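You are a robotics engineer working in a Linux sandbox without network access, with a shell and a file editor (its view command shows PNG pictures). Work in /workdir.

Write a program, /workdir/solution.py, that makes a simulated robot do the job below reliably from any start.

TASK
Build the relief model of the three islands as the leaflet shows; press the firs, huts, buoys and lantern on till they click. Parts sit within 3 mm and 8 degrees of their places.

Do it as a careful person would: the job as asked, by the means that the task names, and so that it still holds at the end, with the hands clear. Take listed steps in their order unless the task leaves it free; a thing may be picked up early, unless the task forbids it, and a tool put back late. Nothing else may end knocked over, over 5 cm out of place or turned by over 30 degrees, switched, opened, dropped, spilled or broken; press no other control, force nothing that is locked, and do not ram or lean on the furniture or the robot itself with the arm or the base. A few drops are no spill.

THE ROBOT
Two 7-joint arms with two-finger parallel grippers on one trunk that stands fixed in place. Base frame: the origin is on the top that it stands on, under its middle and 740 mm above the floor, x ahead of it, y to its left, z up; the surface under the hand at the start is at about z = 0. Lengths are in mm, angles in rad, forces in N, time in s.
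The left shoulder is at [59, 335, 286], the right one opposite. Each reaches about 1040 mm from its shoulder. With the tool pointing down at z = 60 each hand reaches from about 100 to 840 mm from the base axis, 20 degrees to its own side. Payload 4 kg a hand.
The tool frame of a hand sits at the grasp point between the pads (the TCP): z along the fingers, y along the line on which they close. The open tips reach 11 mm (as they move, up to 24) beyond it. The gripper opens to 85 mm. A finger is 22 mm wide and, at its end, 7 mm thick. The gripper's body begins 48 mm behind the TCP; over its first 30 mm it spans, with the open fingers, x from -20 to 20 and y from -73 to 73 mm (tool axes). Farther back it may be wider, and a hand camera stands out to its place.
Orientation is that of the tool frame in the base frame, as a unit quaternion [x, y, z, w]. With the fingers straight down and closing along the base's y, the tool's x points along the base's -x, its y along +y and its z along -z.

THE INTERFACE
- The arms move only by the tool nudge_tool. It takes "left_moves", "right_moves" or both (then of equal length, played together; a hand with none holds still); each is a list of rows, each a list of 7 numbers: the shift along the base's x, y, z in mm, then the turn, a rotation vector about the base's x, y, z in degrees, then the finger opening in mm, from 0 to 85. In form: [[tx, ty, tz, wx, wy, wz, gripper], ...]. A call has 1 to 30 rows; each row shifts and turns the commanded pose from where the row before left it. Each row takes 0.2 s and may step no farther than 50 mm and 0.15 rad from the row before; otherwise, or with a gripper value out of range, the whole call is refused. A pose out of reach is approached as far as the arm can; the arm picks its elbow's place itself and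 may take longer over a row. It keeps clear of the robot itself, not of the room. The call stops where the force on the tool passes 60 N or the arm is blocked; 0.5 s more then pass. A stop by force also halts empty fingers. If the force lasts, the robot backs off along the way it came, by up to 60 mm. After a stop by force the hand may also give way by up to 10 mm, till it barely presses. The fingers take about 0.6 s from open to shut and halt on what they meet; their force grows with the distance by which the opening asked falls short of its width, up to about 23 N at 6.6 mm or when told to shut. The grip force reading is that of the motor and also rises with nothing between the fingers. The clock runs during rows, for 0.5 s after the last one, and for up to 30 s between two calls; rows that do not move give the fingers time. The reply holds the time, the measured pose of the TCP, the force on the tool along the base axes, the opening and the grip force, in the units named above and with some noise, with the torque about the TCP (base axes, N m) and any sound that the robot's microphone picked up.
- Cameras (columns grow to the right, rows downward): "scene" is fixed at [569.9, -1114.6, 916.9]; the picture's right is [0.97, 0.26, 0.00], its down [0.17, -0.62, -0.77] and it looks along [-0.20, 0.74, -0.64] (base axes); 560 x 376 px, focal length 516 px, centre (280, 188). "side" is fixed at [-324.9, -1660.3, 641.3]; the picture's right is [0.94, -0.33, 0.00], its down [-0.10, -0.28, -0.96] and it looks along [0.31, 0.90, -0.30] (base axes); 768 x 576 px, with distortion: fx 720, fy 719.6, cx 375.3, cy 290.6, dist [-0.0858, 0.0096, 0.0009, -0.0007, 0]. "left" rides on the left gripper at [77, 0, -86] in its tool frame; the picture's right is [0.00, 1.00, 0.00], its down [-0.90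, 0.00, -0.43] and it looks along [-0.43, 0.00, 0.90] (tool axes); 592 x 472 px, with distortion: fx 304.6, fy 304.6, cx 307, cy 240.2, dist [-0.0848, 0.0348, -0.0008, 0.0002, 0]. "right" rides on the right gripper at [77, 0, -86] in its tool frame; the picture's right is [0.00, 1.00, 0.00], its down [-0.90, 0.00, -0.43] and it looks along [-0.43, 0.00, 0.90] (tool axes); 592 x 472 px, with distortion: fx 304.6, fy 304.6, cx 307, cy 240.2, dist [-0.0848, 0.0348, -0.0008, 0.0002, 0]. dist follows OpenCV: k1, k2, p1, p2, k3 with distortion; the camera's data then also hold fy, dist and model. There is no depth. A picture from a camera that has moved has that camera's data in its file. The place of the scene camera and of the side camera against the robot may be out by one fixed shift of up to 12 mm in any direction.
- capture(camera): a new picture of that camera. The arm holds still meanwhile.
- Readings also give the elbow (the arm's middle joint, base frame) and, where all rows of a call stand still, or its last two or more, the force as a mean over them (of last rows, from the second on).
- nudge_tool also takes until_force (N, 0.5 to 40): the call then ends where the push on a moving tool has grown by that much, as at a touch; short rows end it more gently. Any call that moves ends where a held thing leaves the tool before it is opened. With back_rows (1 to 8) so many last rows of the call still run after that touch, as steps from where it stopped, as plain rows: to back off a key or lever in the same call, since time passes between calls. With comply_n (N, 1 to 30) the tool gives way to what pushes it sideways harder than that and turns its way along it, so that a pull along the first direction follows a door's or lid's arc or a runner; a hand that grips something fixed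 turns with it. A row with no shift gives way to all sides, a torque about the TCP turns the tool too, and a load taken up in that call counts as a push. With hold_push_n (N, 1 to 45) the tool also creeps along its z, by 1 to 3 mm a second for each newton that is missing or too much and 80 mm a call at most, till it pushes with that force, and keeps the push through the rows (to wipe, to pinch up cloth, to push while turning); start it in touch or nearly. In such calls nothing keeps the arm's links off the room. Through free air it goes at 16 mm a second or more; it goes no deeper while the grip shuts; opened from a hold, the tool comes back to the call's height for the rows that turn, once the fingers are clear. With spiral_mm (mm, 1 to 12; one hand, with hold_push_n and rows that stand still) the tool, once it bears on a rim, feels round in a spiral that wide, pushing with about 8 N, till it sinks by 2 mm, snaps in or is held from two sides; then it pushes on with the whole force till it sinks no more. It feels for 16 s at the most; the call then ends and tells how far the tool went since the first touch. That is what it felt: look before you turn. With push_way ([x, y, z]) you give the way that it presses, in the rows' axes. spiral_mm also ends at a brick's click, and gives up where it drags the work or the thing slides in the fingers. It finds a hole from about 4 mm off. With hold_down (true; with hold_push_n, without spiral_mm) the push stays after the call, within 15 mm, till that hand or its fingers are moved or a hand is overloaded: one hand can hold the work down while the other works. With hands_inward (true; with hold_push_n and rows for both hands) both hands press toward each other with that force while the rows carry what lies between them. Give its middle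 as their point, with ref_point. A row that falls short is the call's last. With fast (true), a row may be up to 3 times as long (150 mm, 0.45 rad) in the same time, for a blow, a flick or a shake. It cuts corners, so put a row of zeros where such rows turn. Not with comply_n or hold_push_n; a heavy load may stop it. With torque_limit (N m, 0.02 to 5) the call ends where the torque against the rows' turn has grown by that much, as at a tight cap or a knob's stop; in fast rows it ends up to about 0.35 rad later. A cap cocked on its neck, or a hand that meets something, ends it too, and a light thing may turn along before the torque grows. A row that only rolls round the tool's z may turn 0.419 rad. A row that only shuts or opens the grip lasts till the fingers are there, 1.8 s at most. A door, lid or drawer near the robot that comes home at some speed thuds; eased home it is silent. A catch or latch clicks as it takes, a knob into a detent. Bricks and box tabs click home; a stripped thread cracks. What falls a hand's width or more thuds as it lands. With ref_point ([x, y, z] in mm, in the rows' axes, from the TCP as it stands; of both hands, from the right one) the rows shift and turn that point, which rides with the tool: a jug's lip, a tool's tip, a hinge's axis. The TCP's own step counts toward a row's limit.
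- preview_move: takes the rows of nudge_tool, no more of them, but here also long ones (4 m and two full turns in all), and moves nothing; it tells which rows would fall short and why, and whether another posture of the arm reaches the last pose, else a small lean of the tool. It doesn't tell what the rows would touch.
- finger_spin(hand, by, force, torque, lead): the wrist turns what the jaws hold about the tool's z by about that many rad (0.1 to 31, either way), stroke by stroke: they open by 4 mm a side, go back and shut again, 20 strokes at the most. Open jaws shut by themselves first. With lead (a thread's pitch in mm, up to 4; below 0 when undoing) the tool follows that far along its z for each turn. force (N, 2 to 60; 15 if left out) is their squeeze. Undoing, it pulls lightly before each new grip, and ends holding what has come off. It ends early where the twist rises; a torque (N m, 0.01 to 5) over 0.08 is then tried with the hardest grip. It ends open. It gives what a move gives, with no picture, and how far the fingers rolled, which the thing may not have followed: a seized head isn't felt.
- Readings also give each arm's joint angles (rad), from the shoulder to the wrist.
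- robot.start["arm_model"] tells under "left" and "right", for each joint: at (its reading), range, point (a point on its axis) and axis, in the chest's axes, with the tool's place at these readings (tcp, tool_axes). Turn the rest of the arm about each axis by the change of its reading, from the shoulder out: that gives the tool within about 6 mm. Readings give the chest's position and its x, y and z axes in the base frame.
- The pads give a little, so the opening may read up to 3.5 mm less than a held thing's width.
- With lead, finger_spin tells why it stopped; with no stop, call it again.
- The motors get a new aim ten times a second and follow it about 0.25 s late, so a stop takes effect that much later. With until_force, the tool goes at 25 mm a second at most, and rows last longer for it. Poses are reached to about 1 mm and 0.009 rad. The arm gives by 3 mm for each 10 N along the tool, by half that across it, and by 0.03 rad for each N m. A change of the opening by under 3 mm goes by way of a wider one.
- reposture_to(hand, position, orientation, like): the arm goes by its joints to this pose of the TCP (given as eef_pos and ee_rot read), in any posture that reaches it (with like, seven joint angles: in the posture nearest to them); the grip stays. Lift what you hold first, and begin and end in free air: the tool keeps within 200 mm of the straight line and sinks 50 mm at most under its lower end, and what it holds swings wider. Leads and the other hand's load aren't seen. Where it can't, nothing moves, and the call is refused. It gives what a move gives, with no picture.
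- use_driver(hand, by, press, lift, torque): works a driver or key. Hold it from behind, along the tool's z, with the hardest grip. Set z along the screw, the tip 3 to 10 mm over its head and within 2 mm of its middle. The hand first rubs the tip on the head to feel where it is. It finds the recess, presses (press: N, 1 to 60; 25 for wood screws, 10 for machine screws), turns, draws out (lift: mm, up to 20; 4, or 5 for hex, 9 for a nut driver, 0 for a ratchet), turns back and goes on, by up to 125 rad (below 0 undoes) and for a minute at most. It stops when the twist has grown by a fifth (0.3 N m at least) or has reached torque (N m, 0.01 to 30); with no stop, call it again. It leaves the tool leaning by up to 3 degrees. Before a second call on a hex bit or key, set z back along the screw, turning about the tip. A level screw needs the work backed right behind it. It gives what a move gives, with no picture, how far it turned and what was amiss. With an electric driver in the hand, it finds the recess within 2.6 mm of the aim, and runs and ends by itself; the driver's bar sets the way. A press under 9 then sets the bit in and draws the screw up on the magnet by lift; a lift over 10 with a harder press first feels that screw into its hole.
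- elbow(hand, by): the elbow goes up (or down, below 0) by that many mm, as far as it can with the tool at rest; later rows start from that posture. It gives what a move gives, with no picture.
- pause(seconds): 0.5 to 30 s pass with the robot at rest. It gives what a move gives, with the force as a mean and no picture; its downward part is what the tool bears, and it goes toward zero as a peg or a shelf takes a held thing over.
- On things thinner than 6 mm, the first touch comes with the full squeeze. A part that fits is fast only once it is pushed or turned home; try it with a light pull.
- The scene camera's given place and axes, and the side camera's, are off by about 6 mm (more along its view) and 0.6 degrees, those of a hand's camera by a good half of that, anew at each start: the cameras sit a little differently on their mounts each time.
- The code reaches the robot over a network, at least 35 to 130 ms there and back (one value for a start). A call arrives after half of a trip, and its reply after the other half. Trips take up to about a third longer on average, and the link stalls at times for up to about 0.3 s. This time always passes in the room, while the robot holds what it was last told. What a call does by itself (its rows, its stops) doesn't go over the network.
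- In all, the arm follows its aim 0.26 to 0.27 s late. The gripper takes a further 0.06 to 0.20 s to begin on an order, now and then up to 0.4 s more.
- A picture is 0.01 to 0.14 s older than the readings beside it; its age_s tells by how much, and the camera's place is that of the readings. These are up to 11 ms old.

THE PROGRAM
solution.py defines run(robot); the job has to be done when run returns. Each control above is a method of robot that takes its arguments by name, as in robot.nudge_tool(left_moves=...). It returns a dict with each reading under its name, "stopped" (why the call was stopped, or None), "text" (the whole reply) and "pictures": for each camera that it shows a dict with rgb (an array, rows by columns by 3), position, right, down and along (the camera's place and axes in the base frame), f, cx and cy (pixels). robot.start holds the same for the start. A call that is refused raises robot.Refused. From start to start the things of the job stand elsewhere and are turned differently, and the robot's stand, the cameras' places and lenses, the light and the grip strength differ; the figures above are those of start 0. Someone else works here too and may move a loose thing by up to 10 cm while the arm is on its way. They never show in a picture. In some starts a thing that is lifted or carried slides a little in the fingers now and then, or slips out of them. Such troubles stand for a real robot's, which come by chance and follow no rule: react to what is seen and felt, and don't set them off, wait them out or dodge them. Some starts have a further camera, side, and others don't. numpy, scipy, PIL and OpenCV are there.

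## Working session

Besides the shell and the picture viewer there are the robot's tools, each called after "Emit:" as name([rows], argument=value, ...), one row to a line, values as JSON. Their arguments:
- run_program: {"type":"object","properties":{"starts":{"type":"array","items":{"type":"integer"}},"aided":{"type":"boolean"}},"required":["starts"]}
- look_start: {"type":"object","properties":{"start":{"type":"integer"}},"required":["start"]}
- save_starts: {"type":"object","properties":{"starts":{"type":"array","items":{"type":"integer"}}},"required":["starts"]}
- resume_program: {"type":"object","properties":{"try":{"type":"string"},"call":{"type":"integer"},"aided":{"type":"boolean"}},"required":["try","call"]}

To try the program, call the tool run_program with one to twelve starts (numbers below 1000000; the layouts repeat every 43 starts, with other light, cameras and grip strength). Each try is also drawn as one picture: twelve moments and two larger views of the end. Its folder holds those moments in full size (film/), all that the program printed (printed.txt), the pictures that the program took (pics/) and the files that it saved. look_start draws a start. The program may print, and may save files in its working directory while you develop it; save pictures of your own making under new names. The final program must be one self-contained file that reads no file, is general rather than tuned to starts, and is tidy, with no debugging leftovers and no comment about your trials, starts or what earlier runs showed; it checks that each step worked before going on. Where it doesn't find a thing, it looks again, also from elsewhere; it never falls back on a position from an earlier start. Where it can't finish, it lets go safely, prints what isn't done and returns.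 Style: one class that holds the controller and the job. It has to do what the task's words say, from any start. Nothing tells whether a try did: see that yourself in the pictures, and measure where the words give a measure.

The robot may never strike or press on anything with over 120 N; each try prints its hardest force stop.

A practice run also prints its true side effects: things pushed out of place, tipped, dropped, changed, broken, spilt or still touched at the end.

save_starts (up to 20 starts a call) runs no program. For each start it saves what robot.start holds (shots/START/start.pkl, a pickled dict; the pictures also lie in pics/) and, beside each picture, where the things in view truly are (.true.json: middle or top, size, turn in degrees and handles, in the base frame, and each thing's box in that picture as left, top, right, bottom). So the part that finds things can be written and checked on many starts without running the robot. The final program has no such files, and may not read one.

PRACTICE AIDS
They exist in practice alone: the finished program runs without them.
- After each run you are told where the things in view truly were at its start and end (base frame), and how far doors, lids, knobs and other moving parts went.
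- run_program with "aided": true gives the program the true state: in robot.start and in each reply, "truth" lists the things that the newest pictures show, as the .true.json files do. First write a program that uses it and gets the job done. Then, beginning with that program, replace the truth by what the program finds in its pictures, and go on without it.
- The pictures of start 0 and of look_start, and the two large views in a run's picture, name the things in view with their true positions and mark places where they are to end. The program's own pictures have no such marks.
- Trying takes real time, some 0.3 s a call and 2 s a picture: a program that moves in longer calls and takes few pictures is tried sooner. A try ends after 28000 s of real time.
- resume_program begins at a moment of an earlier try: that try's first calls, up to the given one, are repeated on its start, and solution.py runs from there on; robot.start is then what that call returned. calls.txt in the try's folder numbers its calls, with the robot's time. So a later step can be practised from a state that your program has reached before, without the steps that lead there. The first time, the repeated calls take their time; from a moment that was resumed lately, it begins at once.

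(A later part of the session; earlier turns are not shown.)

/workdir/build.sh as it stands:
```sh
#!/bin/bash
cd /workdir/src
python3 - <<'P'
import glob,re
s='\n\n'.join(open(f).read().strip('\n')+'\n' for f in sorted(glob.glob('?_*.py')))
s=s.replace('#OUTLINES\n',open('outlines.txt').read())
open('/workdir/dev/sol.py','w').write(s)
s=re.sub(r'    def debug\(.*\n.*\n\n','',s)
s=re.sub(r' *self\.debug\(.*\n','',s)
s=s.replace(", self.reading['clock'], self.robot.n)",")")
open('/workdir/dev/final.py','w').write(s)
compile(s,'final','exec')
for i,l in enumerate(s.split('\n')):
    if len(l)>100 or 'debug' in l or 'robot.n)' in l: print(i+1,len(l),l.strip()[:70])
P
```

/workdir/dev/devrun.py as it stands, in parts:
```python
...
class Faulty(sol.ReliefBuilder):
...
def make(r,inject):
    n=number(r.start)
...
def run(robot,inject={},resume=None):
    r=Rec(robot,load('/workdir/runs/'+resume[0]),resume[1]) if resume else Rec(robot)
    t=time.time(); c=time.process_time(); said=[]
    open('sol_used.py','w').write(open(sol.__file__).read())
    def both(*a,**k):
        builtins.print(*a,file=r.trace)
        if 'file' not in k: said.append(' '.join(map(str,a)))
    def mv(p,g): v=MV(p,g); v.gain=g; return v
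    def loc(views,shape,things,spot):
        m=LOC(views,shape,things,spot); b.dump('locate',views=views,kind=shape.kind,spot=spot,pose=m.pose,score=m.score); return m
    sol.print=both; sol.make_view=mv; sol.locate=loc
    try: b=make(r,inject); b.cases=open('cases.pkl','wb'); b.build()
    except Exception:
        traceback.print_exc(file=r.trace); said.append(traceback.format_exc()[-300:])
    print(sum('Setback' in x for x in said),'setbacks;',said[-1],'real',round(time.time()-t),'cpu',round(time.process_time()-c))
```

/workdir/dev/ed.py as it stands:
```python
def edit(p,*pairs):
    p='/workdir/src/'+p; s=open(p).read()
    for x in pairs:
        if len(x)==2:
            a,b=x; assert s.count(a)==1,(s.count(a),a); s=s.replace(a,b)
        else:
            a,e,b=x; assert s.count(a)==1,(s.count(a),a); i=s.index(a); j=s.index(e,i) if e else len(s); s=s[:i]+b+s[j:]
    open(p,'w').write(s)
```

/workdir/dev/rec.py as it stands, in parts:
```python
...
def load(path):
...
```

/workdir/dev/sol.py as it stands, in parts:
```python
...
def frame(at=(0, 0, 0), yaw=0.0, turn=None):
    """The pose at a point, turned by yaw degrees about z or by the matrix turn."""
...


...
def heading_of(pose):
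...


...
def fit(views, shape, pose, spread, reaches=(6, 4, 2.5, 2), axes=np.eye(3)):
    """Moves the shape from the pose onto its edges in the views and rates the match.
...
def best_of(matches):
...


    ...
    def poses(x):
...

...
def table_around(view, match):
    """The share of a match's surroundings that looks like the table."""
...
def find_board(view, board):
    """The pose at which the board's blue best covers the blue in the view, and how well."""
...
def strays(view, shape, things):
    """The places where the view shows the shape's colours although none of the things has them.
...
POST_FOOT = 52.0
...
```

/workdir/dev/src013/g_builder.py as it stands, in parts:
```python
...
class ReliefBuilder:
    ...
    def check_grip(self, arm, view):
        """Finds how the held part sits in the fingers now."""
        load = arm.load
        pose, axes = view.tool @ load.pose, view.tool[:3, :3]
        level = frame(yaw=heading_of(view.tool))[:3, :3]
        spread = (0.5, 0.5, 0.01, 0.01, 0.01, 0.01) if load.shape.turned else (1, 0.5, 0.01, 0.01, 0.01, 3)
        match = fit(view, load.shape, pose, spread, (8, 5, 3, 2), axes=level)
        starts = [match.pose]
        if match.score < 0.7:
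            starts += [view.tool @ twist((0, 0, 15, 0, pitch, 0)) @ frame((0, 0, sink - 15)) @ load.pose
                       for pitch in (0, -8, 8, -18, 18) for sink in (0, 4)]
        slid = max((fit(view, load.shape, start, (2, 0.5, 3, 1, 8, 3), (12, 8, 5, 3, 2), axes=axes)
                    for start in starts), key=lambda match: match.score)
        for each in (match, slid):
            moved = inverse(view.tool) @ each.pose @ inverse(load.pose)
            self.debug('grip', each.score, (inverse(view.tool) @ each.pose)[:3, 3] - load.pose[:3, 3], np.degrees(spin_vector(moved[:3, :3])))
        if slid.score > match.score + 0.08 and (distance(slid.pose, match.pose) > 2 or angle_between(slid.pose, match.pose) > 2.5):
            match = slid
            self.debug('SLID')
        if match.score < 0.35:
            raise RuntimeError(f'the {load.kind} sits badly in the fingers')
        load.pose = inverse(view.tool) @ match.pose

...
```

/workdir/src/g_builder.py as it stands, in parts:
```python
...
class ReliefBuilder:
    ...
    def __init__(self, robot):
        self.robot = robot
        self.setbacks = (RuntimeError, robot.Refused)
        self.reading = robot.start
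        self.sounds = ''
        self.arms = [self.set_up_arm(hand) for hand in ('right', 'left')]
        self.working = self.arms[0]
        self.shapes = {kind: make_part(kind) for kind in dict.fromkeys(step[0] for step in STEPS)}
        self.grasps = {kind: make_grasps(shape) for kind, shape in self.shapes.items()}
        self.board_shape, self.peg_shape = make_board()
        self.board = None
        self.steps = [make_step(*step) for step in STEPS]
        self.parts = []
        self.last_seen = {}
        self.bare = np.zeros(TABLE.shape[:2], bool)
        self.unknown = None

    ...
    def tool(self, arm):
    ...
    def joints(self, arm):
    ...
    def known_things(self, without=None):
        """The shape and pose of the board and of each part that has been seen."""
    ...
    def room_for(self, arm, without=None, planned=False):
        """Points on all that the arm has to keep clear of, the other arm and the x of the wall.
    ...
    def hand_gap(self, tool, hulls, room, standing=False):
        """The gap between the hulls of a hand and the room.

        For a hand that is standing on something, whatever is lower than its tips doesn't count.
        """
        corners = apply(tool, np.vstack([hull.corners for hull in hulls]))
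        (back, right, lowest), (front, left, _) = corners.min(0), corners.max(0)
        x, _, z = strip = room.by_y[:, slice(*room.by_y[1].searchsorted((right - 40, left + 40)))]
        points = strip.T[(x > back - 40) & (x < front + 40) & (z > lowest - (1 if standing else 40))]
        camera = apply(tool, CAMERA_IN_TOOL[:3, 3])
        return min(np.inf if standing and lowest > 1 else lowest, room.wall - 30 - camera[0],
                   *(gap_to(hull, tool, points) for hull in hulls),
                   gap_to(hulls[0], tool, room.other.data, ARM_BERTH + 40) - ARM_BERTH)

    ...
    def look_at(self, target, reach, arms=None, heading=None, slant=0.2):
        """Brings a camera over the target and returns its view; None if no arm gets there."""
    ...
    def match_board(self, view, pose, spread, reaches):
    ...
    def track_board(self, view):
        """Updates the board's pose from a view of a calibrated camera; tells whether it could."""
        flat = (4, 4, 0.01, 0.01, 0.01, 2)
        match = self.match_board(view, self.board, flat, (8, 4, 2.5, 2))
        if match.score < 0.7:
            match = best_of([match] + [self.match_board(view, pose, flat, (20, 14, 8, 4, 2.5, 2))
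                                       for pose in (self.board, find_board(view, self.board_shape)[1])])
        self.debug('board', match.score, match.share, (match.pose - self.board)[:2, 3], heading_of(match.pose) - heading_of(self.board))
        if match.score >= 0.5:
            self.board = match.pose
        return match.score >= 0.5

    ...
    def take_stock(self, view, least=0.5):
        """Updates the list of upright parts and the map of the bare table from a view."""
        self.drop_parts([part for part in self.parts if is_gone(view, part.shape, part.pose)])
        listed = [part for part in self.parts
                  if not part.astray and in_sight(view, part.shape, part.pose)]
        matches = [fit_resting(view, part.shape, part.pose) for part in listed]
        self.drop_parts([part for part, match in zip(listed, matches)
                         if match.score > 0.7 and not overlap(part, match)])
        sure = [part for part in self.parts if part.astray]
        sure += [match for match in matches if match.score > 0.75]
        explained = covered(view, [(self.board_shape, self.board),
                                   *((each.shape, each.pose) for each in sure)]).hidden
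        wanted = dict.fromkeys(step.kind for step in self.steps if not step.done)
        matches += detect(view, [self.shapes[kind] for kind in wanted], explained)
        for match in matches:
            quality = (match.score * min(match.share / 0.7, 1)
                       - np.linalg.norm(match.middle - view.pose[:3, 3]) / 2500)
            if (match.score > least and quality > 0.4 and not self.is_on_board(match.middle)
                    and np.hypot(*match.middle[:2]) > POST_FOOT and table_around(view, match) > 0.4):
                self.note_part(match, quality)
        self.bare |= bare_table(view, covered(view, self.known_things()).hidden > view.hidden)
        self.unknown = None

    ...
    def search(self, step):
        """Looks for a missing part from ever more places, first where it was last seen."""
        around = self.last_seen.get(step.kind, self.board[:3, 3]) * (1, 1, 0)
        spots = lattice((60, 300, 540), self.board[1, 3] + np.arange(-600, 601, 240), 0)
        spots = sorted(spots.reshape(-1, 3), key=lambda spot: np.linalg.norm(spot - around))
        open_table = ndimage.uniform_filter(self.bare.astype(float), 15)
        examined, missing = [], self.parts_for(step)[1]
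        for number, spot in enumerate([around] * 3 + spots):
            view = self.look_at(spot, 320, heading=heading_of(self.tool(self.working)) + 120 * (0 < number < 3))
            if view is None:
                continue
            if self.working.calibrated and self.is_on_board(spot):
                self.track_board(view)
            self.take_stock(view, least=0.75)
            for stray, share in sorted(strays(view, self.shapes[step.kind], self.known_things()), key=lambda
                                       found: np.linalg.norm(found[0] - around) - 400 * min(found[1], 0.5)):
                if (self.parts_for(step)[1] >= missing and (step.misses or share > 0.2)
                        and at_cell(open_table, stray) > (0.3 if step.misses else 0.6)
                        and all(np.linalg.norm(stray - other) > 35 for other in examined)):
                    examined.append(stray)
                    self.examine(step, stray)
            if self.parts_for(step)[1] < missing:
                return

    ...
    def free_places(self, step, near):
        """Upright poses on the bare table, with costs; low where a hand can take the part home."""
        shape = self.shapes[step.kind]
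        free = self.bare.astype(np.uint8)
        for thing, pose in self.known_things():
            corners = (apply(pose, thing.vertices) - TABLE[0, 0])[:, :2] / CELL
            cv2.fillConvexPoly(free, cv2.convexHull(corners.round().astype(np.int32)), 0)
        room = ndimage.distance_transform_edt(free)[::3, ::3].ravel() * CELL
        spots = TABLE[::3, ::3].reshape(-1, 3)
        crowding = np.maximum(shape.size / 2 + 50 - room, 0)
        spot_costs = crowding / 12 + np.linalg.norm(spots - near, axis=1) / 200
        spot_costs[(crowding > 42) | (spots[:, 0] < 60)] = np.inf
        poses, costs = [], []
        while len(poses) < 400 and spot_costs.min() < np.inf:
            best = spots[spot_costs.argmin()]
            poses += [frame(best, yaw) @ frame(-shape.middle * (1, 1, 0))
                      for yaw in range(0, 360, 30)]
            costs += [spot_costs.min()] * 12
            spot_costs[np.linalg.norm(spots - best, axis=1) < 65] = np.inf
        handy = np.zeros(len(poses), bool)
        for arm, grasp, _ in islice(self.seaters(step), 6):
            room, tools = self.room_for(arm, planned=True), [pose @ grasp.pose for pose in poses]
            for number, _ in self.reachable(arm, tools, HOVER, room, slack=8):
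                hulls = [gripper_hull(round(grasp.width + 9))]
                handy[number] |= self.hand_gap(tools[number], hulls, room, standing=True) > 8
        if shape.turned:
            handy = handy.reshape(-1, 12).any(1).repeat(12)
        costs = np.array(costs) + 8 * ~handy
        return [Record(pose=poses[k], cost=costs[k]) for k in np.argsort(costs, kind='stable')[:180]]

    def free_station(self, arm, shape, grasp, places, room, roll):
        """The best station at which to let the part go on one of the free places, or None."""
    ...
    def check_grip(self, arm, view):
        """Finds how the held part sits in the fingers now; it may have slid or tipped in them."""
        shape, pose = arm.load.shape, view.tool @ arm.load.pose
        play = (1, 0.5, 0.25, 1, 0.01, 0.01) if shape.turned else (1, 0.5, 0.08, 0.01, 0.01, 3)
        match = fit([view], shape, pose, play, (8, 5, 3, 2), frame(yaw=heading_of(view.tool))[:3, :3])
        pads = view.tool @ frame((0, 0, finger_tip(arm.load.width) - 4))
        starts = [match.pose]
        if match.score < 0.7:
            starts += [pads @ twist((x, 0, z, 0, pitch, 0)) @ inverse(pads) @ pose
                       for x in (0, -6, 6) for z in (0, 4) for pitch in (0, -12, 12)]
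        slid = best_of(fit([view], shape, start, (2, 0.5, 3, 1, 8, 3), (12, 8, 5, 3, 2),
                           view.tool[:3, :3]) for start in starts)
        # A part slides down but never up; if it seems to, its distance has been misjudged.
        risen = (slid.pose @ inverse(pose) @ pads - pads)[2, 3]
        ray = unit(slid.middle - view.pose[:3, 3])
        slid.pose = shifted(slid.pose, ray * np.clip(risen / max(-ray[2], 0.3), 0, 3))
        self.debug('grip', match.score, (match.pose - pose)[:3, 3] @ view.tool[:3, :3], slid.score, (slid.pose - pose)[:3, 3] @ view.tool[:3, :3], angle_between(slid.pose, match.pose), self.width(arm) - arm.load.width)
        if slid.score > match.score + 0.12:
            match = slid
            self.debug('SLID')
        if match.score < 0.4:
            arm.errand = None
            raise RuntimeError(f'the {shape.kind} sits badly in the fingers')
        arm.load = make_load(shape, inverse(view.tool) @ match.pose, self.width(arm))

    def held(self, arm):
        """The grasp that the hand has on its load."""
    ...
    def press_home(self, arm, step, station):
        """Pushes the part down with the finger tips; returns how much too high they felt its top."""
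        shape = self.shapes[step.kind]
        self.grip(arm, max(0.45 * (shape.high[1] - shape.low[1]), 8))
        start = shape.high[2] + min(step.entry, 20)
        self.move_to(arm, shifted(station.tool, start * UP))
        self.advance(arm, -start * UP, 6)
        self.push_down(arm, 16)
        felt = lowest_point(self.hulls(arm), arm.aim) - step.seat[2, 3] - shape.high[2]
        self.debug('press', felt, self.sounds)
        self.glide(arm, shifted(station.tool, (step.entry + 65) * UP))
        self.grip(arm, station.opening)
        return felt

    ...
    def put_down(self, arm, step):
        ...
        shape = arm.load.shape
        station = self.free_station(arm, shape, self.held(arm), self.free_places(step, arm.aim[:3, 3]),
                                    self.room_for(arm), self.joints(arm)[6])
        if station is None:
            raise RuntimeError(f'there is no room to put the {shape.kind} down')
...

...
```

```bash
cd /workdir/dev; python3 - <<'P'
from ed import edit
edit('g_builder.py',
("""        x, _, z = strip = room.by_y[:, slice(*room.by_y[1].searchsorted((right - 40, left + 40)))]
        points = strip.T[(x > back - 40) & (x < front + 40) & (z > lowest - (1 if standing else 40))]
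""","""        x, _, z = strip = room.by_y[:, slice(*room.by_y[1].searchsorted((right - 40, left + 40)))]
        floor = lowest - (1 if standing else 40)
        points = strip.T[(x > back - 40) & (x < front + 40) & (z > floor)]
"""),
("""            match = best_of([match] + [self.match_board(view, pose, flat, (20, 14, 8, 4, 2.5, 2))
                                       for pose in (self.board, find_board(view, self.board_shape)[1])])
""","""            starts = self.board, find_board(view, self.board_shape)[1]
            match = best_of([match] + [self.match_board(view, pose, flat, (20, 14, 8, 4, 2.5, 2))
                                       for pose in starts])
"""),
("""                    and np.hypot(*match.middle[:2]) > POST_FOOT and table_around(view, match) > 0.4):
""","""                    and np.hypot(*match.middle[:2]) > POST_FOOT
                    and table_around(view, match) > 0.4):
"""),
("""            view = self.look_at(spot, 320, heading=heading_of(self.tool(self.working)) + 120 * (0 < number < 3))
""","""            heading = heading_of(self.tool(self.working)) + (120 if number in (1, 2) else 0)
            view = self.look_at(spot, 320, heading=heading)
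"""),
("""            for stray, share in sorted(strays(view, self.shapes[step.kind], self.known_things()), key=lambda
                                       found: np.linalg.norm(found[0] - around) - 400 * min(found[1], 0.5)):
""","""            for stray, share in sorted(strays(view, self.shapes[step.kind], self.known_things()),
                                       key=doubt):
"""),
("""first where it was last seen.\"\"\"
""","""first where it was last seen.\"\"\"
        def doubt(sighting):
            return np.linalg.norm(sighting[0] - around) - 400 * min(sighting[1], 0.5)

"""),
("""        return [Record(pose=poses[k], cost=costs[k]) for k in np.argsort(costs, kind='stable')[:180]]
""","""        order = np.argsort(costs, kind='stable')
        return [Record(pose=poses[number], cost=costs[number]) for number in order[:180]]
"""),
("""        match = fit([view], shape, pose, play, (8, 5, 3, 2), frame(yaw=heading_of(view.tool))[:3, :3])
""","""        level = frame(yaw=heading_of(view.tool))[:3, :3]
        match = fit([view], shape, pose, play, (8, 5, 3, 2), level)
"""),
("""Pushes the part down with the finger tips; returns how much too high they felt its top.""",
 """Pushes the part down with the finger tips; returns how much too high they felt it."""),
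("""        station = self.free_station(arm, shape, self.held(arm), self.free_places(step, arm.aim[:3, 3]),
                                    self.room_for(arm), self.joints(arm)[6])
""","""        places = self.free_places(step, arm.aim[:3, 3])
        station = self.free_station(arm, shape, self.held(arm), places, self.room_for(arm),
                                    self.joints(arm)[6])
"""),
("self.setbacks = (RuntimeError, robot.Refused)","self.setbacks = (RuntimeError, ValueError, cv2.error, robot.Refused)"),
)
s=open('devrun.py').read()
s=s.replace("    try: b=make(r,inject);","""    import signal
    class TooLong(BaseException): pass
    def stop(*a): raise TooLong('cpu cap')
    try: signal.signal(signal.SIGVTALRM,stop); signal.setitimer(signal.ITIMER_VIRTUAL,1500)
    except Exception as e: both('no cap',e)
    try: b=make(r,inject);""").replace("    except Exception:\n        traceback","    except (Exception,TooLong):\n        traceback")
open('devrun.py','w').write(s)
P
cd ..; ./build.sh; grep -h real runs/021_*/printed.txt; python3 -c "
import json; d=json.load(open('dev/starts.json')); print(sorted(map(int,d)))"
```

```text
0 setbacks; The model is built. real 1121 cpu 86
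2 setbacks; The model is built. real 1298 cpu 96
1 setbacks; The model is built. real 1258 cpu 86
1 setbacks; The model is built. real 1233 cpu 120
4 setbacks; The model is built. real 1307 cpu 118
2 setbacks; The model is built. real 1201 cpu 107
1 setbacks; The model is built. real 1095 cpu 79
15 setbacks; Not done: fir. real 8125 cpu 7007
1 setbacks; The model is built. real 1292 cpu 115
1 setbacks; The model is built. real 1119 cpu 96
2 setbacks; The model is built. real 1256 cpu 131
2 setbacks; The model is built. real 1254 cpu 90
[0, 1, 2, 3, 4, 5, 6, 7, 8, 9, 10, 11, 12, 13, 14, 15, 16, 17, 18, 19, 20, 21, 22, 23, 24, 25, 26, 27, 28, 29, 30, 31, 32, 33, 34, 35, 36, 37, 38, 39, 40, 41, 42, 43, 44, 45]
```

Emit:
run_program(starts=[34,35,36,38,39,41,42,76,53,46,112,73])

```text
start 34: the program ran to its end; ended at 994 s after 454 calls; force stops 0; side effects: none; picture: runs/022_start34/film.png
truly, at the start (base frame, mm): blue sea board middle [332.0, -420.0, 52.0], turned -90.0 degrees; long sand layer middle [118.0, -548.0, 6.0], turned 49.0 degrees; long meadow layer middle [489.0, -421.0, 6.0], turned -93.0 degrees; long forest layer middle [423.0, -188.0, 6.0], turned -88.0 degrees; long hilltop layer middle [529.0, -94.0, 6.0], turned -21.0 degrees; round sand layer middle [222.0, -117.0, 6.0], turned 32.0 degrees; round meadow layer middle [149.0, -837.0, 6.0], turned 27.0 degrees; round rock layer middle [302.0, -771.0, 6.0], turned 174.0 degrees; oval sand layer middle [501.0, -235.0, 6.0], turned -91.0 degrees; oval meadow layer middle [475.0, -650.0, 6.0], turned -109.0 degrees; lighthouse tower middle [271.0, -830.0, 22.0], turned -34.0 degrees; orange model boat middle [297.0, -35.0, 10.0], turned -9.0 degrees; purple model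 boat middle [140.0, -293.0, 10.0], turned 103.0 degrees; model fir middle [483.0, -740.0, 19.0], turned -137.0 degrees; model fir middle [129.0, -387.0, 19.0], turned -149.0 degrees; model fir middle [490.0, -803.0, 19.0], turned -169.0 degrees
truly, at the end (base frame, mm): blue sea board middle [332.0, -420.0, 52.0], turned -90.0 degrees; long sand layer middle [379.0, -382.0, 24.0], turned -80.0 degrees; long meadow layer middle [379.0, -383.0, 35.0], turned -80.0 degrees; long forest layer middle [376.0, -366.0, 46.0], turned -80.0 degrees; long hilltop layer middle [376.0, -365.0, 57.0], turned -80.0 degrees; round sand layer middle [321.0, -508.0, 24.0], turned -28.0 degrees; round meadow layer middle [322.0, -508.0, 35.0], turned -26.0 degrees; round rock layer middle [323.0, -509.0, 46.0], turned -28.0 degrees; oval sand layer middle [282.0, -352.0, 24.0], turned -98.0 degrees; oval meadow layer middle [282.0, -352.0, 35.0], turned -98.0 degrees; lighthouse tower middle [331.0, -513.0, 73.0], turned -168.0 degrees; orange model boat middle [267.0, -449.0, 28.0], turned -78.0 degrees; purple model boat middle [403.0, -518.0, 28.0], turned 82.0 degrees; model fir middle [379.0, -383.0, 82.0], turned 106.0 degrees; model fir middle [387.0, -428.0, 59.0], turned -10.0 degrees; model fir middle [373.0, -347.0, 82.0], turned -129.0 degrees
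1 setbacks; The model is built. real 1431 cpu 77

start 35: the program ran to its end; ended at 1537 s after 545 calls; force stops 0; side effects: none; picture: runs/022_start35/film.png
truly, at the start (base frame, mm): blue sea board middle [337.0, 70.0, 52.0], turned -89.0 degrees; long sand layer middle [240.0, -176.0, 6.0], turned -90.0 degrees; long meadow layer middle [479.0, 90.0, 6.0], turned -91.0 degrees; long forest layer middle [440.0, 409.0, 6.0], turned -7.0 degrees; long hilltop layer middle [265.0, 356.0, 6.0], turned 11.0 degrees; round sand layer middle [126.0, 179.0, 6.0], turned -159.0 degrees; round meadow layer middle [412.0, -211.0, 6.0], turned 92.0 degrees; round rock layer middle [158.0, -48.0, 6.0], turned 164.0 degrees; oval sand layer middle [487.0, 246.0, 6.0], turned -84.0 degrees; oval meadow layer middle [515.0, -76.0, 6.0], turned -89.0 degrees; lighthouse tower middle [132.0, -139.0, 22.0], turned -72.0 degrees; orange model boat middle [309.0, 467.0, 10.0], turned -68.0 degrees; purple model boat middle [416.0, 292.0, 10.0], turned 3.0 degrees; model fir middle [116.0, 84.0, 19.0], turned -11.0 degrees; model fir middle [463.0, 462.0, 19.0], turned 179.0 degrees; model fir middle [343.0, -210.0, 19.0], turned -51.0 degrees
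truly, at the end (base frame, mm): blue sea board middle [336.0, 70.0, 52.0], turned -89.0 degrees; long sand layer middle [382.0, 109.0, 24.0], turned -79.0 degrees; long meadow layer middle [383.0, 107.0, 35.0], turned -79.0 degrees; long forest layer middle [380.0, 124.0, 46.0], turned -79.0 degrees; long hilltop layer middle [380.0, 125.0, 57.0], turned -79.0 degrees; round sand layer middle [326.0, -18.0, 24.0], turned -27.0 degrees; round meadow layer middle [327.0, -19.0, 35.0], turned -26.0 degrees; round rock layer middle [327.0, -19.0, 46.0], turned -27.0 degrees; oval sand layer middle [285.0, 137.0, 24.0], turned -97.0 degrees; oval meadow layer middle [285.0, 136.0, 35.0], turned -97.0 degrees; lighthouse tower middle [336.0, -23.0, 73.0], turned 101.0 degrees; orange model boat middle [271.0, 40.0, 28.0], turned -77.0 degrees; purple model boat middle [408.0, -27.0, 28.0], turned 84.0 degrees; model fir middle [383.0, 108.0, 82.0], turned -147.0 degrees; model fir middle [376.0, 143.0, 82.0], turned 102.0 degrees; model fir middle [392.0, 62.0, 59.0], turned 59.0 degrees
14 setbacks; Not done: hut, hut. real 1928 cpu 340

start 36: the program ran to its end; ended at 934 s after 437 calls; force stops 0; side effects: none; picture: runs/022_start36/film.png
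truly, at the start (base frame, mm): blue sea board middle [323.0, -119.0, 52.0], turned -90.0 degrees; long sand layer middle [259.0, -365.0, 6.0], turned -98.0 degrees; long meadow layer middle [469.0, -114.0, 6.0], turned -87.0 degrees; long forest layer middle [373.0, 89.0, 6.0], turned 102.0 degrees; long hilltop layer middle [483.0, 164.0, 6.0], turned -165.0 degrees; round sand layer middle [162.0, -64.0, 6.0], turned -95.0 degrees; round meadow layer middle [345.0, -378.0, 6.0], turned 90.0 degrees; round rock layer middle [457.0, -434.0, 6.0], turned -157.0 degrees; oval sand layer middle [462.0, 42.0, 6.0], turned -89.0 degrees; oval meadow layer middle [507.0, -262.0, 6.0], turned -93.0 degrees; lighthouse tower middle [464.0, -498.0, 22.0], turned -22.0 degrees; orange model boat middle [134.0, 71.0, 10.0], turned -138.0 degrees; purple model boat middle [351.0, 301.0, 10.0], turned 12.0 degrees; model fir middle [308.0, -521.0, 19.0], turned -116.0 degrees; model fir middle [310.0, 171.0, 19.0], turned 95.0 degrees; model fir middle [433.0, -348.0, 19.0], turned -128.0 degrees
truly, at the end (base frame, mm): blue sea board middle [323.0, -119.0, 52.0], turned -91.0 degrees; long sand layer middle [370.0, -82.0, 24.0], turned -81.0 degrees; long meadow layer middle [370.0, -83.0, 35.0], turned -80.0 degrees; long forest layer middle [368.0, -66.0, 46.0], turned -81.0 degrees; long hilltop layer middle [367.0, -65.0, 57.0], turned -80.0 degrees; round sand layer middle [310.0, -207.0, 24.0], turned -29.0 degrees; round meadow layer middle [310.0, -207.0, 35.0], turned -28.0 degrees; round rock layer middle [312.0, -208.0, 46.0], turned -28.0 degrees; oval sand layer middle [274.0, -51.0, 24.0], turned -99.0 degrees; oval meadow layer middle [274.0, -52.0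, 35.0], turned -99.0 degrees; lighthouse tower middle [319.0, -212.0, 73.0], turned 48.0 degrees; orange model boat middle [257.0, -147.0, 28.0], turned -79.0 degrees; purple model boat middle [392.0, -218.0, 28.0], turned 82.0 degrees; model fir middle [365.0, -48.0, 82.0], turned 25.0 degrees; model fir middle [370.0, -83.0, 82.0], turned 163.0 degrees; model fir middle [378.0, -128.0, 59.0], turned -86.0 degrees
0 setbacks; The model is built. real 1401 cpu 71

start 38: the program ran to its end; ended at 798 s after 331 calls; force stops 0; side effects: none; picture: runs/022_start38/film.png
truly, at the start (base frame, mm): blue sea board middle [320.0, -123.0, 52.0], turned -92.0 degrees; long sand layer middle [118.0, -116.0, 6.0], turned 117.0 degrees; long meadow layer middle [468.0, -122.0, 6.0], turned -96.0 degrees; long forest layer middle [559.0, 213.0, 6.0], turned -73.0 degrees; long hilltop layer middle [370.0, 136.0, 6.0], turned -30.0 degrees; round sand layer middle [172.0, 97.0, 6.0], turned 11.0 degrees; round meadow layer middle [219.0, -417.0, 6.0], turned -102.0 degrees; round rock layer middle [411.0, -426.0, 6.0], turned -13.0 degrees; oval sand layer middle [503.0, 33.0, 6.0], turned -90.0 degrees; oval meadow layer middle [489.0, -294.0, 6.0], turned -72.0 degrees; lighthouse tower middle [362.0, -359.0, 22.0], turned -149.0 degrees; orange model boat middle [489.0, 123.0, 10.0], turned -167.0 degrees; purple model boat middle [263.0, 241.0, 10.0], turned 39.0 degrees; model fir middle [366.0, -603.0, 19.0], turned 18.0 degrees; model fir middle [141.0, 27.0, 19.0], turned 63.0 degrees; model fir middle [283.0, -355.0, 19.0], turned -174.0 degrees
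truly, at the end (base frame, mm): blue sea board middle [320.0, -123.0, 52.0], turned -92.0 degrees; long sand layer middle [368.0, -87.0, 24.0], turned -82.0 degrees; long meadow layer middle [446.0, -99.0, 6.0], turned -89.0 degrees; long forest layer middle [559.0, 213.0, 6.0], turned -73.0 degrees; long hilltop layer middle [370.0, 136.0, 6.0], turned -30.0 degrees; round sand layer middle [305.0, -211.0, 24.0], turned -30.0 degrees; round meadow layer middle [307.0, -211.0, 35.0], turned -30.0 degrees; round rock layer middle [307.0, -212.0, 46.0], turned -30.0 degrees; oval sand layer middle [273.0, -54.0, 24.0], turned -100.0 degrees; oval meadow layer middle [273.0, -55.0, 35.0], turned -100.0 degrees; lighthouse tower middle [315.0, -216.0, 73.0], turned -11.0 degrees; orange model boat middle [254.0, -150.0, 28.0], turned -80.0 degrees; purple model boat middle [387.0, -223.0, 28.0], turned 80.0 degrees; model fir middle [366.0, -603.0, 19.0], turned 18.0 degrees; model fir middle [141.0, 27.0, 19.0], turned 63.0 degrees; model fir middle [283.0, -355.0, 19.0], turned -174.0 degrees
5 setbacks; Not done: long meadow, long forest, long hilltop, fir, fir, fir. real 1037 cpu 110

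start 39: the program ran to its end; ended at 1024 s after 468 calls; force stops 0; side effects: none; picture: runs/022_start39/film.png
truly, at the start (base frame, mm): blue sea board middle [332.0, -220.0, 52.0], turned -90.0 degrees; long sand layer middle [198.0, -517.0, 6.0], turned 176.0 degrees; long meadow layer middle [478.0, -209.0, 6.0], turned -84.0 degrees; long forest layer middle [267.0, 47.0, 6.0], turned -19.0 degrees; long hilltop layer middle [459.0, 203.0, 6.0], turned -175.0 degrees; round sand layer middle [456.0, 71.0, 6.0], turned 2.0 degrees; round meadow layer middle [589.0, -513.0, 6.0], turned -130.0 degrees; round rock layer middle [103.0, -226.0, 6.0], turned 13.0 degrees; oval sand layer middle [484.0, -60.0, 6.0], turned -91.0 degrees; oval meadow layer middle [472.0, -377.0, 6.0], turned -94.0 degrees; lighthouse tower middle [322.0, -436.0, 22.0], turned 60.0 degrees; orange model boat middle [324.0, -30.0, 10.0], turned -171.0 degrees; purple model boat middle [98.0, 190.0, 10.0], turned -157.0 degrees; model fir middle [138.0, -581.0, 19.0], turned 16.0 degrees; model fir middle [154.0, -31.0, 19.0], turned 121.0 degrees; model fir middle [382.0, -438.0, 19.0], turned -151.0 degrees
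truly, at the end (base frame, mm): blue sea board middle [332.0, -220.0, 52.0], turned -90.0 degrees; long sand layer middle [379.0, -182.0, 24.0], turned -79.0 degrees; long meadow layer middle [379.0, -183.0, 35.0], turned -80.0 degrees; long forest layer middle [376.0, -166.0, 46.0], turned -80.0 degrees; long hilltop layer middle [376.0, -164.0, 57.0], turned -80.0 degrees; round sand layer middle [320.0, -308.0, 24.0], turned -28.0 degrees; round meadow layer middle [321.0, -308.0, 35.0], turned -27.0 degrees; round rock layer middle [322.0, -309.0, 46.0], turned -27.0 degrees; oval sand layer middle [282.0, -152.0, 24.0], turned -98.0 degrees; oval meadow layer middle [283.0, -153.0, 35.0], turned -98.0 degrees; lighthouse tower middle [330.0, -313.0, 73.0], turned 131.0 degrees; orange model boat middle [267.0, -249.0, 28.0], turned -78.0 degrees; purple model boat middle [402.0, -317.0, 28.0], turned 82.0 degrees; model fir middle [373.0, -147.0, 82.0], turned 91.0 degrees; model fir middle [379.0, -183.0, 82.0], turned -118.0 degrees; model fir middle [387.0, -228.0, 59.0], turned -70.0 degrees
0 setbacks; The model is built. real 1532 cpu 75

start 41: the program ran to its end; ended at 1453 s after 598 calls; force stops 0; side effects: none; picture: runs/022_start41/film.png
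truly, at the start (base frame, mm): blue sea board middle [275.0, 54.0, 52.0], turned -90.0 degrees; long sand layer middle [218.0, -202.0, 6.0], turned -89.0 degrees; long meadow layer middle [447.0, 17.0, 6.0], turned -92.0 degrees; long forest layer middle [86.0, 41.0, 6.0], turned -88.0 degrees; long hilltop layer middle [64.0, 191.0, 6.0], turned -113.0 degrees; round sand layer middle [181.0, 316.0, 6.0], turned -162.0 degrees; round meadow layer middle [319.0, -200.0, 6.0], turned 76.0 degrees; round rock layer middle [148.0, -192.0, 6.0], turned 81.0 degrees; oval sand layer middle [432.0, 180.0, 6.0], turned -80.0 degrees; oval meadow layer middle [471.0, -297.0, 6.0], turned -121.0 degrees; lighthouse tower middle [114.0, -416.0, 22.0], turned -83.0 degrees; orange model boat middle [102.0, 513.0, 10.0], turned 87.0 degrees; purple model boat middle [368.0, 318.0, 10.0], turned -142.0 degrees; model fir middle [139.0, -58.0, 19.0], turned -53.0 degrees; model fir middle [300.0, 313.0, 19.0], turned -169.0 degrees; model fir middle [410.0, -130.0, 19.0], turned -116.0 degrees
truly, at the end (base frame, mm): blue sea board middle [274.0, 55.0, 52.0], turned -90.0 degrees; long sand layer middle [321.0, 93.0, 24.0], turned -80.0 degrees; long meadow layer middle [321.0, 91.0, 35.0], turned -80.0 degrees; long forest layer middle [318.0, 108.0, 46.0], turned -80.0 degrees; long hilltop layer middle [318.0, 110.0, 57.0], turned -80.0 degrees; round sand layer middle [263.0, -33.0, 24.0], turned -27.0 degrees; round meadow layer middle [264.0, -34.0, 35.0], turned -27.0 degrees; round rock layer middle [265.0, -34.0, 46.0], turned -28.0 degrees; oval sand layer middle [224.0, 122.0, 24.0], turned -98.0 degrees; oval meadow layer middle [224.0, 122.0, 35.0], turned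 -98.0 degrees; lighthouse tower middle [272.0, -39.0, 73.0], turned 70.0 degrees; orange model boat middle [209.0, 25.0, 28.0], turned -78.0 degrees; purple model boat middle [345.0, -43.0, 28.0], turned 82.0 degrees; model fir middle [329.0, 46.0, 59.0], turned 36.0 degrees; model fir middle [315.0, 127.0, 82.0], turned 132.0 degrees; model fir middle [321.0, 92.0, 82.0], turned 25.0 degrees
0 setbacks; The model is built. real 1789 cpu 172

start 42: the program ran to its end; ended at 869 s after 394 calls; force stops 0; side effects: none; picture: runs/022_start42/film.png
truly, at the start (base frame, mm): blue sea board middle [332.0, -120.0, 52.0], turned -90.0 degrees; long sand layer middle [342.0, -551.0, 6.0], turned -111.0 degrees; long meadow layer middle [498.0, -123.0, 6.0], turned -91.0 degrees; long forest layer middle [546.0, 211.0, 6.0], turned -130.0 degrees; long hilltop layer middle [344.0, 117.0, 6.0], turned 71.0 degrees; round sand layer middle [213.0, 208.0, 6.0], turned -55.0 degrees; round meadow layer middle [135.0, -420.0, 6.0], turned -80.0 degrees; round rock layer middle [116.0, -184.0, 6.0], turned 68.0 degrees; oval sand layer middle [488.0, 37.0, 6.0], turned -97.0 degrees; oval meadow layer middle [414.0, -336.0, 6.0], turned -118.0 degrees; lighthouse tower middle [308.0, -430.0, 22.0], turned -169.0 degrees; orange model boat middle [403.0, 224.0, 10.0], turned 10.0 degrees; purple model boat middle [465.0, 146.0, 10.0], turned 114.0 degrees; model fir middle [324.0, -314.0, 19.0], turned -144.0 degrees; model fir middle [128.0, 188.0, 19.0], turned 109.0 degrees; model fir middle [273.0, -343.0, 19.0], turned -153.0 degrees
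truly, at the end (base frame, mm): blue sea board middle [331.0, -120.0, 52.0], turned -90.0 degrees; long sand layer middle [378.0, -82.0, 24.0], turned -80.0 degrees; long meadow layer middle [379.0, -83.0, 35.0], turned -80.0 degrees; long forest layer middle [375.0, -66.0, 46.0], turned -79.0 degrees; long hilltop layer middle [375.0, -66.0, 57.0], turned -80.0 degrees; round sand layer middle [320.0, -208.0, 24.0], turned -28.0 degrees; round meadow layer middle [321.0, -209.0, 35.0], turned -28.0 degrees; round rock layer middle [322.0, -209.0, 46.0], turned -27.0 degrees; oval sand layer middle [281.0, -53.0, 24.0], turned -98.0 degrees; oval meadow layer middle [281.0, -54.0, 35.0], turned -98.0 degrees; lighthouse tower middle [330.0, -213.0, 73.0], turned 47.0 degrees; orange model boat middle [266.0, -149.0, 28.0], turned -78.0 degrees; purple model boat middle [402.0, -218.0, 28.0], turned 82.0 degrees; model fir middle [387.0, -128.0, 59.0], turned -64.0 degrees; model fir middle [372.0, -48.0, 82.0], turned 47.0 degrees; model fir middle [378.0, -83.0, 82.0], turned -72.0 degrees
0 setbacks; The model is built. real 1301 cpu 68

start 76: the program ran to its end; ended at 881 s after 407 calls; force stops 0; side effects: none; picture: runs/022_start76/film.png
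truly, at the start (base frame, mm): blue sea board middle [334.0, 85.0, 52.0], turned -90.0 degrees; long sand layer middle [260.0, -310.0, 6.0], turned 175.0 degrees; long meadow layer middle [484.0, 84.0, 6.0], turned -86.0 degrees; long forest layer middle [468.0, 368.0, 6.0], turned -176.0 degrees; long hilltop layer middle [492.0, 465.0, 6.0], turned -173.0 degrees; round sand layer middle [209.0, 359.0, 6.0], turned 78.0 degrees; round meadow layer middle [331.0, -206.0, 6.0], turned -56.0 degrees; round rock layer middle [140.0, -185.0, 6.0], turned 161.0 degrees; oval sand layer middle [484.0, 240.0, 6.0], turned -91.0 degrees; oval meadow layer middle [470.0, -69.0, 6.0], turned -100.0 degrees; lighthouse tower middle [302.0, -102.0, 22.0], turned -71.0 degrees; orange model boat middle [365.0, 388.0, 10.0], turned -4.0 degrees; purple model boat middle [353.0, 447.0, 10.0], turned 138.0 degrees; model fir middle [82.0, 14.0, 19.0], turned 149.0 degrees; model fir middle [140.0, 244.0, 19.0], turned 159.0 degrees; model fir middle [449.0, -170.0, 19.0], turned 167.0 degrees
truly, at the end (base frame, mm): blue sea board middle [334.0, 86.0, 52.0], turned -90.0 degrees; long sand layer middle [381.0, 123.0, 24.0], turned -80.0 degrees; long meadow layer middle [381.0, 122.0, 35.0], turned -81.0 degrees; long forest layer middle [379.0, 139.0, 46.0], turned -81.0 degrees; long hilltop layer middle [378.0, 140.0, 57.0], turned -81.0 degrees; round sand layer middle [321.0, -2.0, 24.0], turned -28.0 degrees; round meadow layer middle [322.0, -2.0, 35.0], turned -28.0 degrees; round rock layer middle [323.0, -3.0, 46.0], turned -28.0 degrees; oval sand layer middle [284.0, 154.0, 24.0], turned -98.0 degrees; oval meadow layer middle [285.0, 153.0, 35.0], turned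 -99.0 degrees; lighthouse tower middle [331.0, -7.0, 73.0], turned -34.0 degrees; orange model boat middle [268.0, 57.0, 28.0], turned -78.0 degrees; purple model boat middle [403.0, -13.0, 28.0], turned 82.0 degrees; model fir middle [375.0, 158.0, 82.0], turned 41.0 degrees; model fir middle [381.0, 122.0, 82.0], turned 48.0 degrees; model fir middle [389.0, 77.0, 59.0], turned -100.0 degrees
0 setbacks; The model is built. real 1308 cpu 71

start 53: the program ran to its end; ended at 973 s after 459 calls; force stops 0; side effects: none; picture: runs/022_start53/film.png
truly, at the start (base frame, mm): blue sea board middle [332.0, -320.0, 52.0], turned -90.0 degrees; long sand layer middle [205.0, -707.0, 6.0], turned -25.0 degrees; long meadow layer middle [480.0, -318.0, 6.0], turned -90.0 degrees; long forest layer middle [329.0, -119.0, 6.0], turned 150.0 degrees; long hilltop layer middle [296.0, -23.0, 6.0], turned 178.0 degrees; round sand layer middle [83.0, -190.0, 6.0], turned 14.0 degrees; round meadow layer middle [528.0, -592.0, 6.0], turned -23.0 degrees; round rock layer middle [314.0, -563.0, 6.0], turned 149.0 degrees; oval sand layer middle [473.0, -165.0, 6.0], turned -89.0 degrees; oval meadow layer middle [484.0, -473.0, 6.0], turned -96.0 degrees; lighthouse tower middle [142.0, -602.0, 22.0], turned -17.0 degrees; orange model boat middle [121.0, -6.0, 10.0], turned -10.0 degrees; purple model boat middle [585.0, -13.0, 10.0], turned 171.0 degrees; model fir middle [120.0, -451.0, 19.0], turned -108.0 degrees; model fir middle [80.0, 62.0, 19.0], turned -36.0 degrees; model fir middle [441.0, -614.0, 19.0], turned 147.0 degrees
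truly, at the end (base frame, mm): blue sea board middle [333.0, -321.0, 52.0], turned -90.0 degrees; long sand layer middle [381.0, -283.0, 24.0], turned -80.0 degrees; long meadow layer middle [380.0, -284.0, 35.0], turned -80.0 degrees; long forest layer middle [377.0, -267.0, 46.0], turned -80.0 degrees; long hilltop layer middle [377.0, -266.0, 57.0], turned -80.0 degrees; round sand layer middle [322.0, -409.0, 24.0], turned -28.0 degrees; round meadow layer middle [323.0, -410.0, 35.0], turned -27.0 degrees; round rock layer middle [324.0, -410.0, 46.0], turned -28.0 degrees; oval sand layer middle [283.0, -253.0, 24.0], turned -98.0 degrees; oval meadow layer middle [284.0, -254.0, 35.0], turned -97.0 degrees; lighthouse tower middle [331.0, -414.0, 73.0], turned 72.0 degrees; orange model boat middle [268.0, -350.0, 28.0], turned -78.0 degrees; purple model boat middle [404.0, -419.0, 28.0], turned 82.0 degrees; model fir middle [389.0, -329.0, 59.0], turned 26.0 degrees; model fir middle [374.0, -248.0, 82.0], turned 155.0 degrees; model fir middle [380.0, -284.0, 82.0], turned 9.0 degrees
1 setbacks; The model is built. real 1395 cpu 74

start 46: the program ran to its end; ended at 1010 s after 458 calls; force stops 0; side effects: none; picture: runs/022_start46/film.png
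truly, at the start (base frame, mm): blue sea board middle [338.0, -226.0, 52.0], turned -90.0 degrees; long sand layer middle [326.0, -546.0, 6.0], turned 179.0 degrees; long meadow layer middle [480.0, -218.0, 6.0], turned -89.0 degrees; long forest layer middle [100.0, -12.0, 6.0], turned 115.0 degrees; long hilltop layer middle [358.0, 34.0, 6.0], turned 90.0 degrees; round sand layer middle [155.0, 150.0, 6.0], turned -29.0 degrees; round meadow layer middle [333.0, -451.0, 6.0], turned -107.0 degrees; round rock layer middle [443.0, -461.0, 6.0], turned 2.0 degrees; oval sand layer middle [484.0, -73.0, 6.0], turned -93.0 degrees; oval meadow layer middle [480.0, -368.0, 6.0], turned -89.0 degrees; lighthouse tower middle [134.0, -449.0, 22.0], turned -72.0 degrees; orange model boat middle [542.0, 55.0, 10.0], turned 154.0 degrees; purple model boat middle [265.0, 94.0, 10.0], turned -46.0 degrees; model fir middle [560.0, -508.0, 19.0], turned -174.0 degrees; model fir middle [382.0, -51.0, 19.0], turned -52.0 degrees; model fir middle [243.0, -489.0, 19.0], turned 86.0 degrees
truly, at the end (base frame, mm): blue sea board middle [338.0, -225.0, 52.0], turned -90.0 degrees; long sand layer middle [385.0, -187.0, 24.0], turned -80.0 degrees; long meadow layer middle [385.0, -188.0, 35.0], turned -80.0 degrees; long forest layer middle [382.0, -171.0, 46.0], turned -81.0 degrees; long hilltop layer middle [382.0, -170.0, 57.0], turned -80.0 degrees; round sand layer middle [326.0, -313.0, 24.0], turned -28.0 degrees; round meadow layer middle [327.0, -314.0, 35.0], turned -28.0 degrees; round rock layer middle [328.0, -314.0, 46.0], turned -27.0 degrees; oval sand layer middle [288.0, -158.0, 24.0], turned -98.0 degrees; oval meadow layer middle [288.0, -158.0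, 35.0], turned -98.0 degrees; lighthouse tower middle [335.0, -318.0, 73.0], turned 86.0 degrees; orange model boat middle [272.0, -255.0, 28.0], turned -78.0 degrees; purple model boat middle [408.0, -323.0, 28.0], turned 82.0 degrees; model fir middle [378.0, -153.0, 82.0], turned -50.0 degrees; model fir middle [385.0, -188.0, 82.0], turned -7.0 degrees; model fir middle [393.0, -233.0, 59.0], turned 175.0 degrees
1 setbacks; The model is built. real 1425 cpu 82

start 112: the program ran to its end; ended at 955 s after 442 calls; force stops 0; side effects: none; picture: runs/022_start112/film.png
truly, at the start (base frame, mm): blue sea board middle [308.0, -323.0, 52.0], turned -90.0 degrees; long sand layer middle [147.0, -718.0, 6.0], turned 147.0 degrees; long meadow layer middle [480.0, -320.0, 6.0], turned -77.0 degrees; long forest layer middle [87.0, -186.0, 6.0], turned 104.0 degrees; long hilltop layer middle [381.0, -131.0, 6.0], turned 30.0 degrees; round sand layer middle [235.0, -81.0, 6.0], turned -94.0 degrees; round meadow layer middle [339.0, -550.0, 6.0], turned -117.0 degrees; round rock layer middle [207.0, -510.0, 6.0], turned -152.0 degrees; oval sand layer middle [485.0, -166.0, 6.0], turned -77.0 degrees; oval meadow layer middle [498.0, -463.0, 6.0], turned -79.0 degrees; lighthouse tower middle [441.0, -475.0, 22.0], turned 173.0 degrees; orange model boat middle [239.0, 15.0, 10.0], turned -34.0 degrees; purple model boat middle [363.0, 37.0, 10.0], turned -144.0 degrees; model fir middle [136.0, -493.0, 19.0], turned -136.0 degrees; model fir middle [73.0, 44.0, 19.0], turned -33.0 degrees; model fir middle [113.0, -393.0, 19.0], turned 46.0 degrees
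truly, at the end (base frame, mm): blue sea board middle [308.0, -323.0, 52.0], turned -90.0 degrees; long sand layer middle [355.0, -284.0, 24.0], turned -80.0 degrees; long meadow layer middle [355.0, -286.0, 35.0], turned -80.0 degrees; long forest layer middle [352.0, -269.0, 46.0], turned -80.0 degrees; long hilltop layer middle [352.0, -268.0, 57.0], turned -80.0 degrees; round sand layer middle [297.0, -411.0, 24.0], turned -28.0 degrees; round meadow layer middle [298.0, -412.0, 35.0], turned -28.0 degrees; round rock layer middle [299.0, -412.0, 46.0], turned -27.0 degrees; oval sand layer middle [258.0, -256.0, 24.0], turned -98.0 degrees; oval meadow layer middle [258.0, -256.0, 35.0], turned -98.0 degrees; lighthouse tower middle [307.0, -416.0, 73.0], turned -32.0 degrees; orange model boat middle [243.0, -353.0, 28.0], turned -78.0 degrees; purple model boat middle [379.0, -420.0, 28.0], turned 83.0 degrees; model fir middle [363.0, -331.0, 59.0], turned 21.0 degrees; model fir middle [349.0, -250.0, 82.0], turned 179.0 degrees; model fir middle [355.0, -286.0, 82.0], turned -1.0 degrees
0 setbacks; The model is built. real 1337 cpu 71

start 73: the program ran to its end; ended at 1060 s after 482 calls; force stops 0; side effects: none; picture: runs/022_start73/film.png
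truly, at the start (base frame, mm): blue sea board middle [325.0, -311.0, 52.0], turned -90.0 degrees; long sand layer middle [96.0, -512.0, 6.0], turned 56.0 degrees; long meadow layer middle [469.0, -369.0, 6.0], turned -92.0 degrees; long forest layer middle [179.0, -106.0, 6.0], turned 110.0 degrees; long hilltop layer middle [388.0, -26.0, 6.0], turned 142.0 degrees; round sand layer middle [291.0, -101.0, 6.0], turned -83.0 degrees; round meadow layer middle [248.0, -796.0, 6.0], turned 131.0 degrees; round rock layer middle [420.0, -557.0, 6.0], turned 60.0 degrees; oval sand layer middle [482.0, -178.0, 6.0], turned -92.0 degrees; oval meadow layer middle [511.0, -633.0, 6.0], turned -91.0 degrees; lighthouse tower middle [240.0, -604.0, 22.0], turned -15.0 degrees; orange model boat middle [112.0, 4.0, 10.0], turned 157.0 degrees; purple model boat middle [544.0, -25.0, 10.0], turned -36.0 degrees; model fir middle [155.0, -374.0, 19.0], turned 127.0 degrees; model fir middle [467.0, -83.0, 19.0], turned -160.0 degrees; model fir middle [291.0, -523.0, 19.0], turned -155.0 degrees
truly, at the end (base frame, mm): blue sea board middle [325.0, -311.0, 52.0], turned -90.0 degrees; long sand layer middle [371.0, -272.0, 24.0], turned -80.0 degrees; long meadow layer middle [372.0, -273.0, 35.0], turned -80.0 degrees; long forest layer middle [369.0, -256.0, 46.0], turned -80.0 degrees; long hilltop layer middle [368.0, -255.0, 57.0], turned -80.0 degrees; round sand layer middle [313.0, -398.0, 24.0], turned -28.0 degrees; round meadow layer middle [314.0, -399.0, 35.0], turned -28.0 degrees; round rock layer middle [314.0, -400.0, 46.0], turned -28.0 degrees; oval sand layer middle [275.0, -243.0, 24.0], turned -98.0 degrees; oval meadow layer middle [274.0,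 -244.0, 35.0], turned -98.0 degrees; lighthouse tower middle [323.0, -403.0, 73.0], turned 53.0 degrees; orange model boat middle [260.0, -340.0, 28.0], turned -78.0 degrees; purple model boat middle [395.0, -408.0, 28.0], turned 82.0 degrees; model fir middle [372.0, -273.0, 82.0], turned 59.0 degrees; model fir middle [365.0, -238.0, 82.0], turned 112.0 degrees; model fir middle [380.0, -319.0, 59.0], turned -91.0 degrees
3 setbacks; The model is built. real 1458 cpu 81
```

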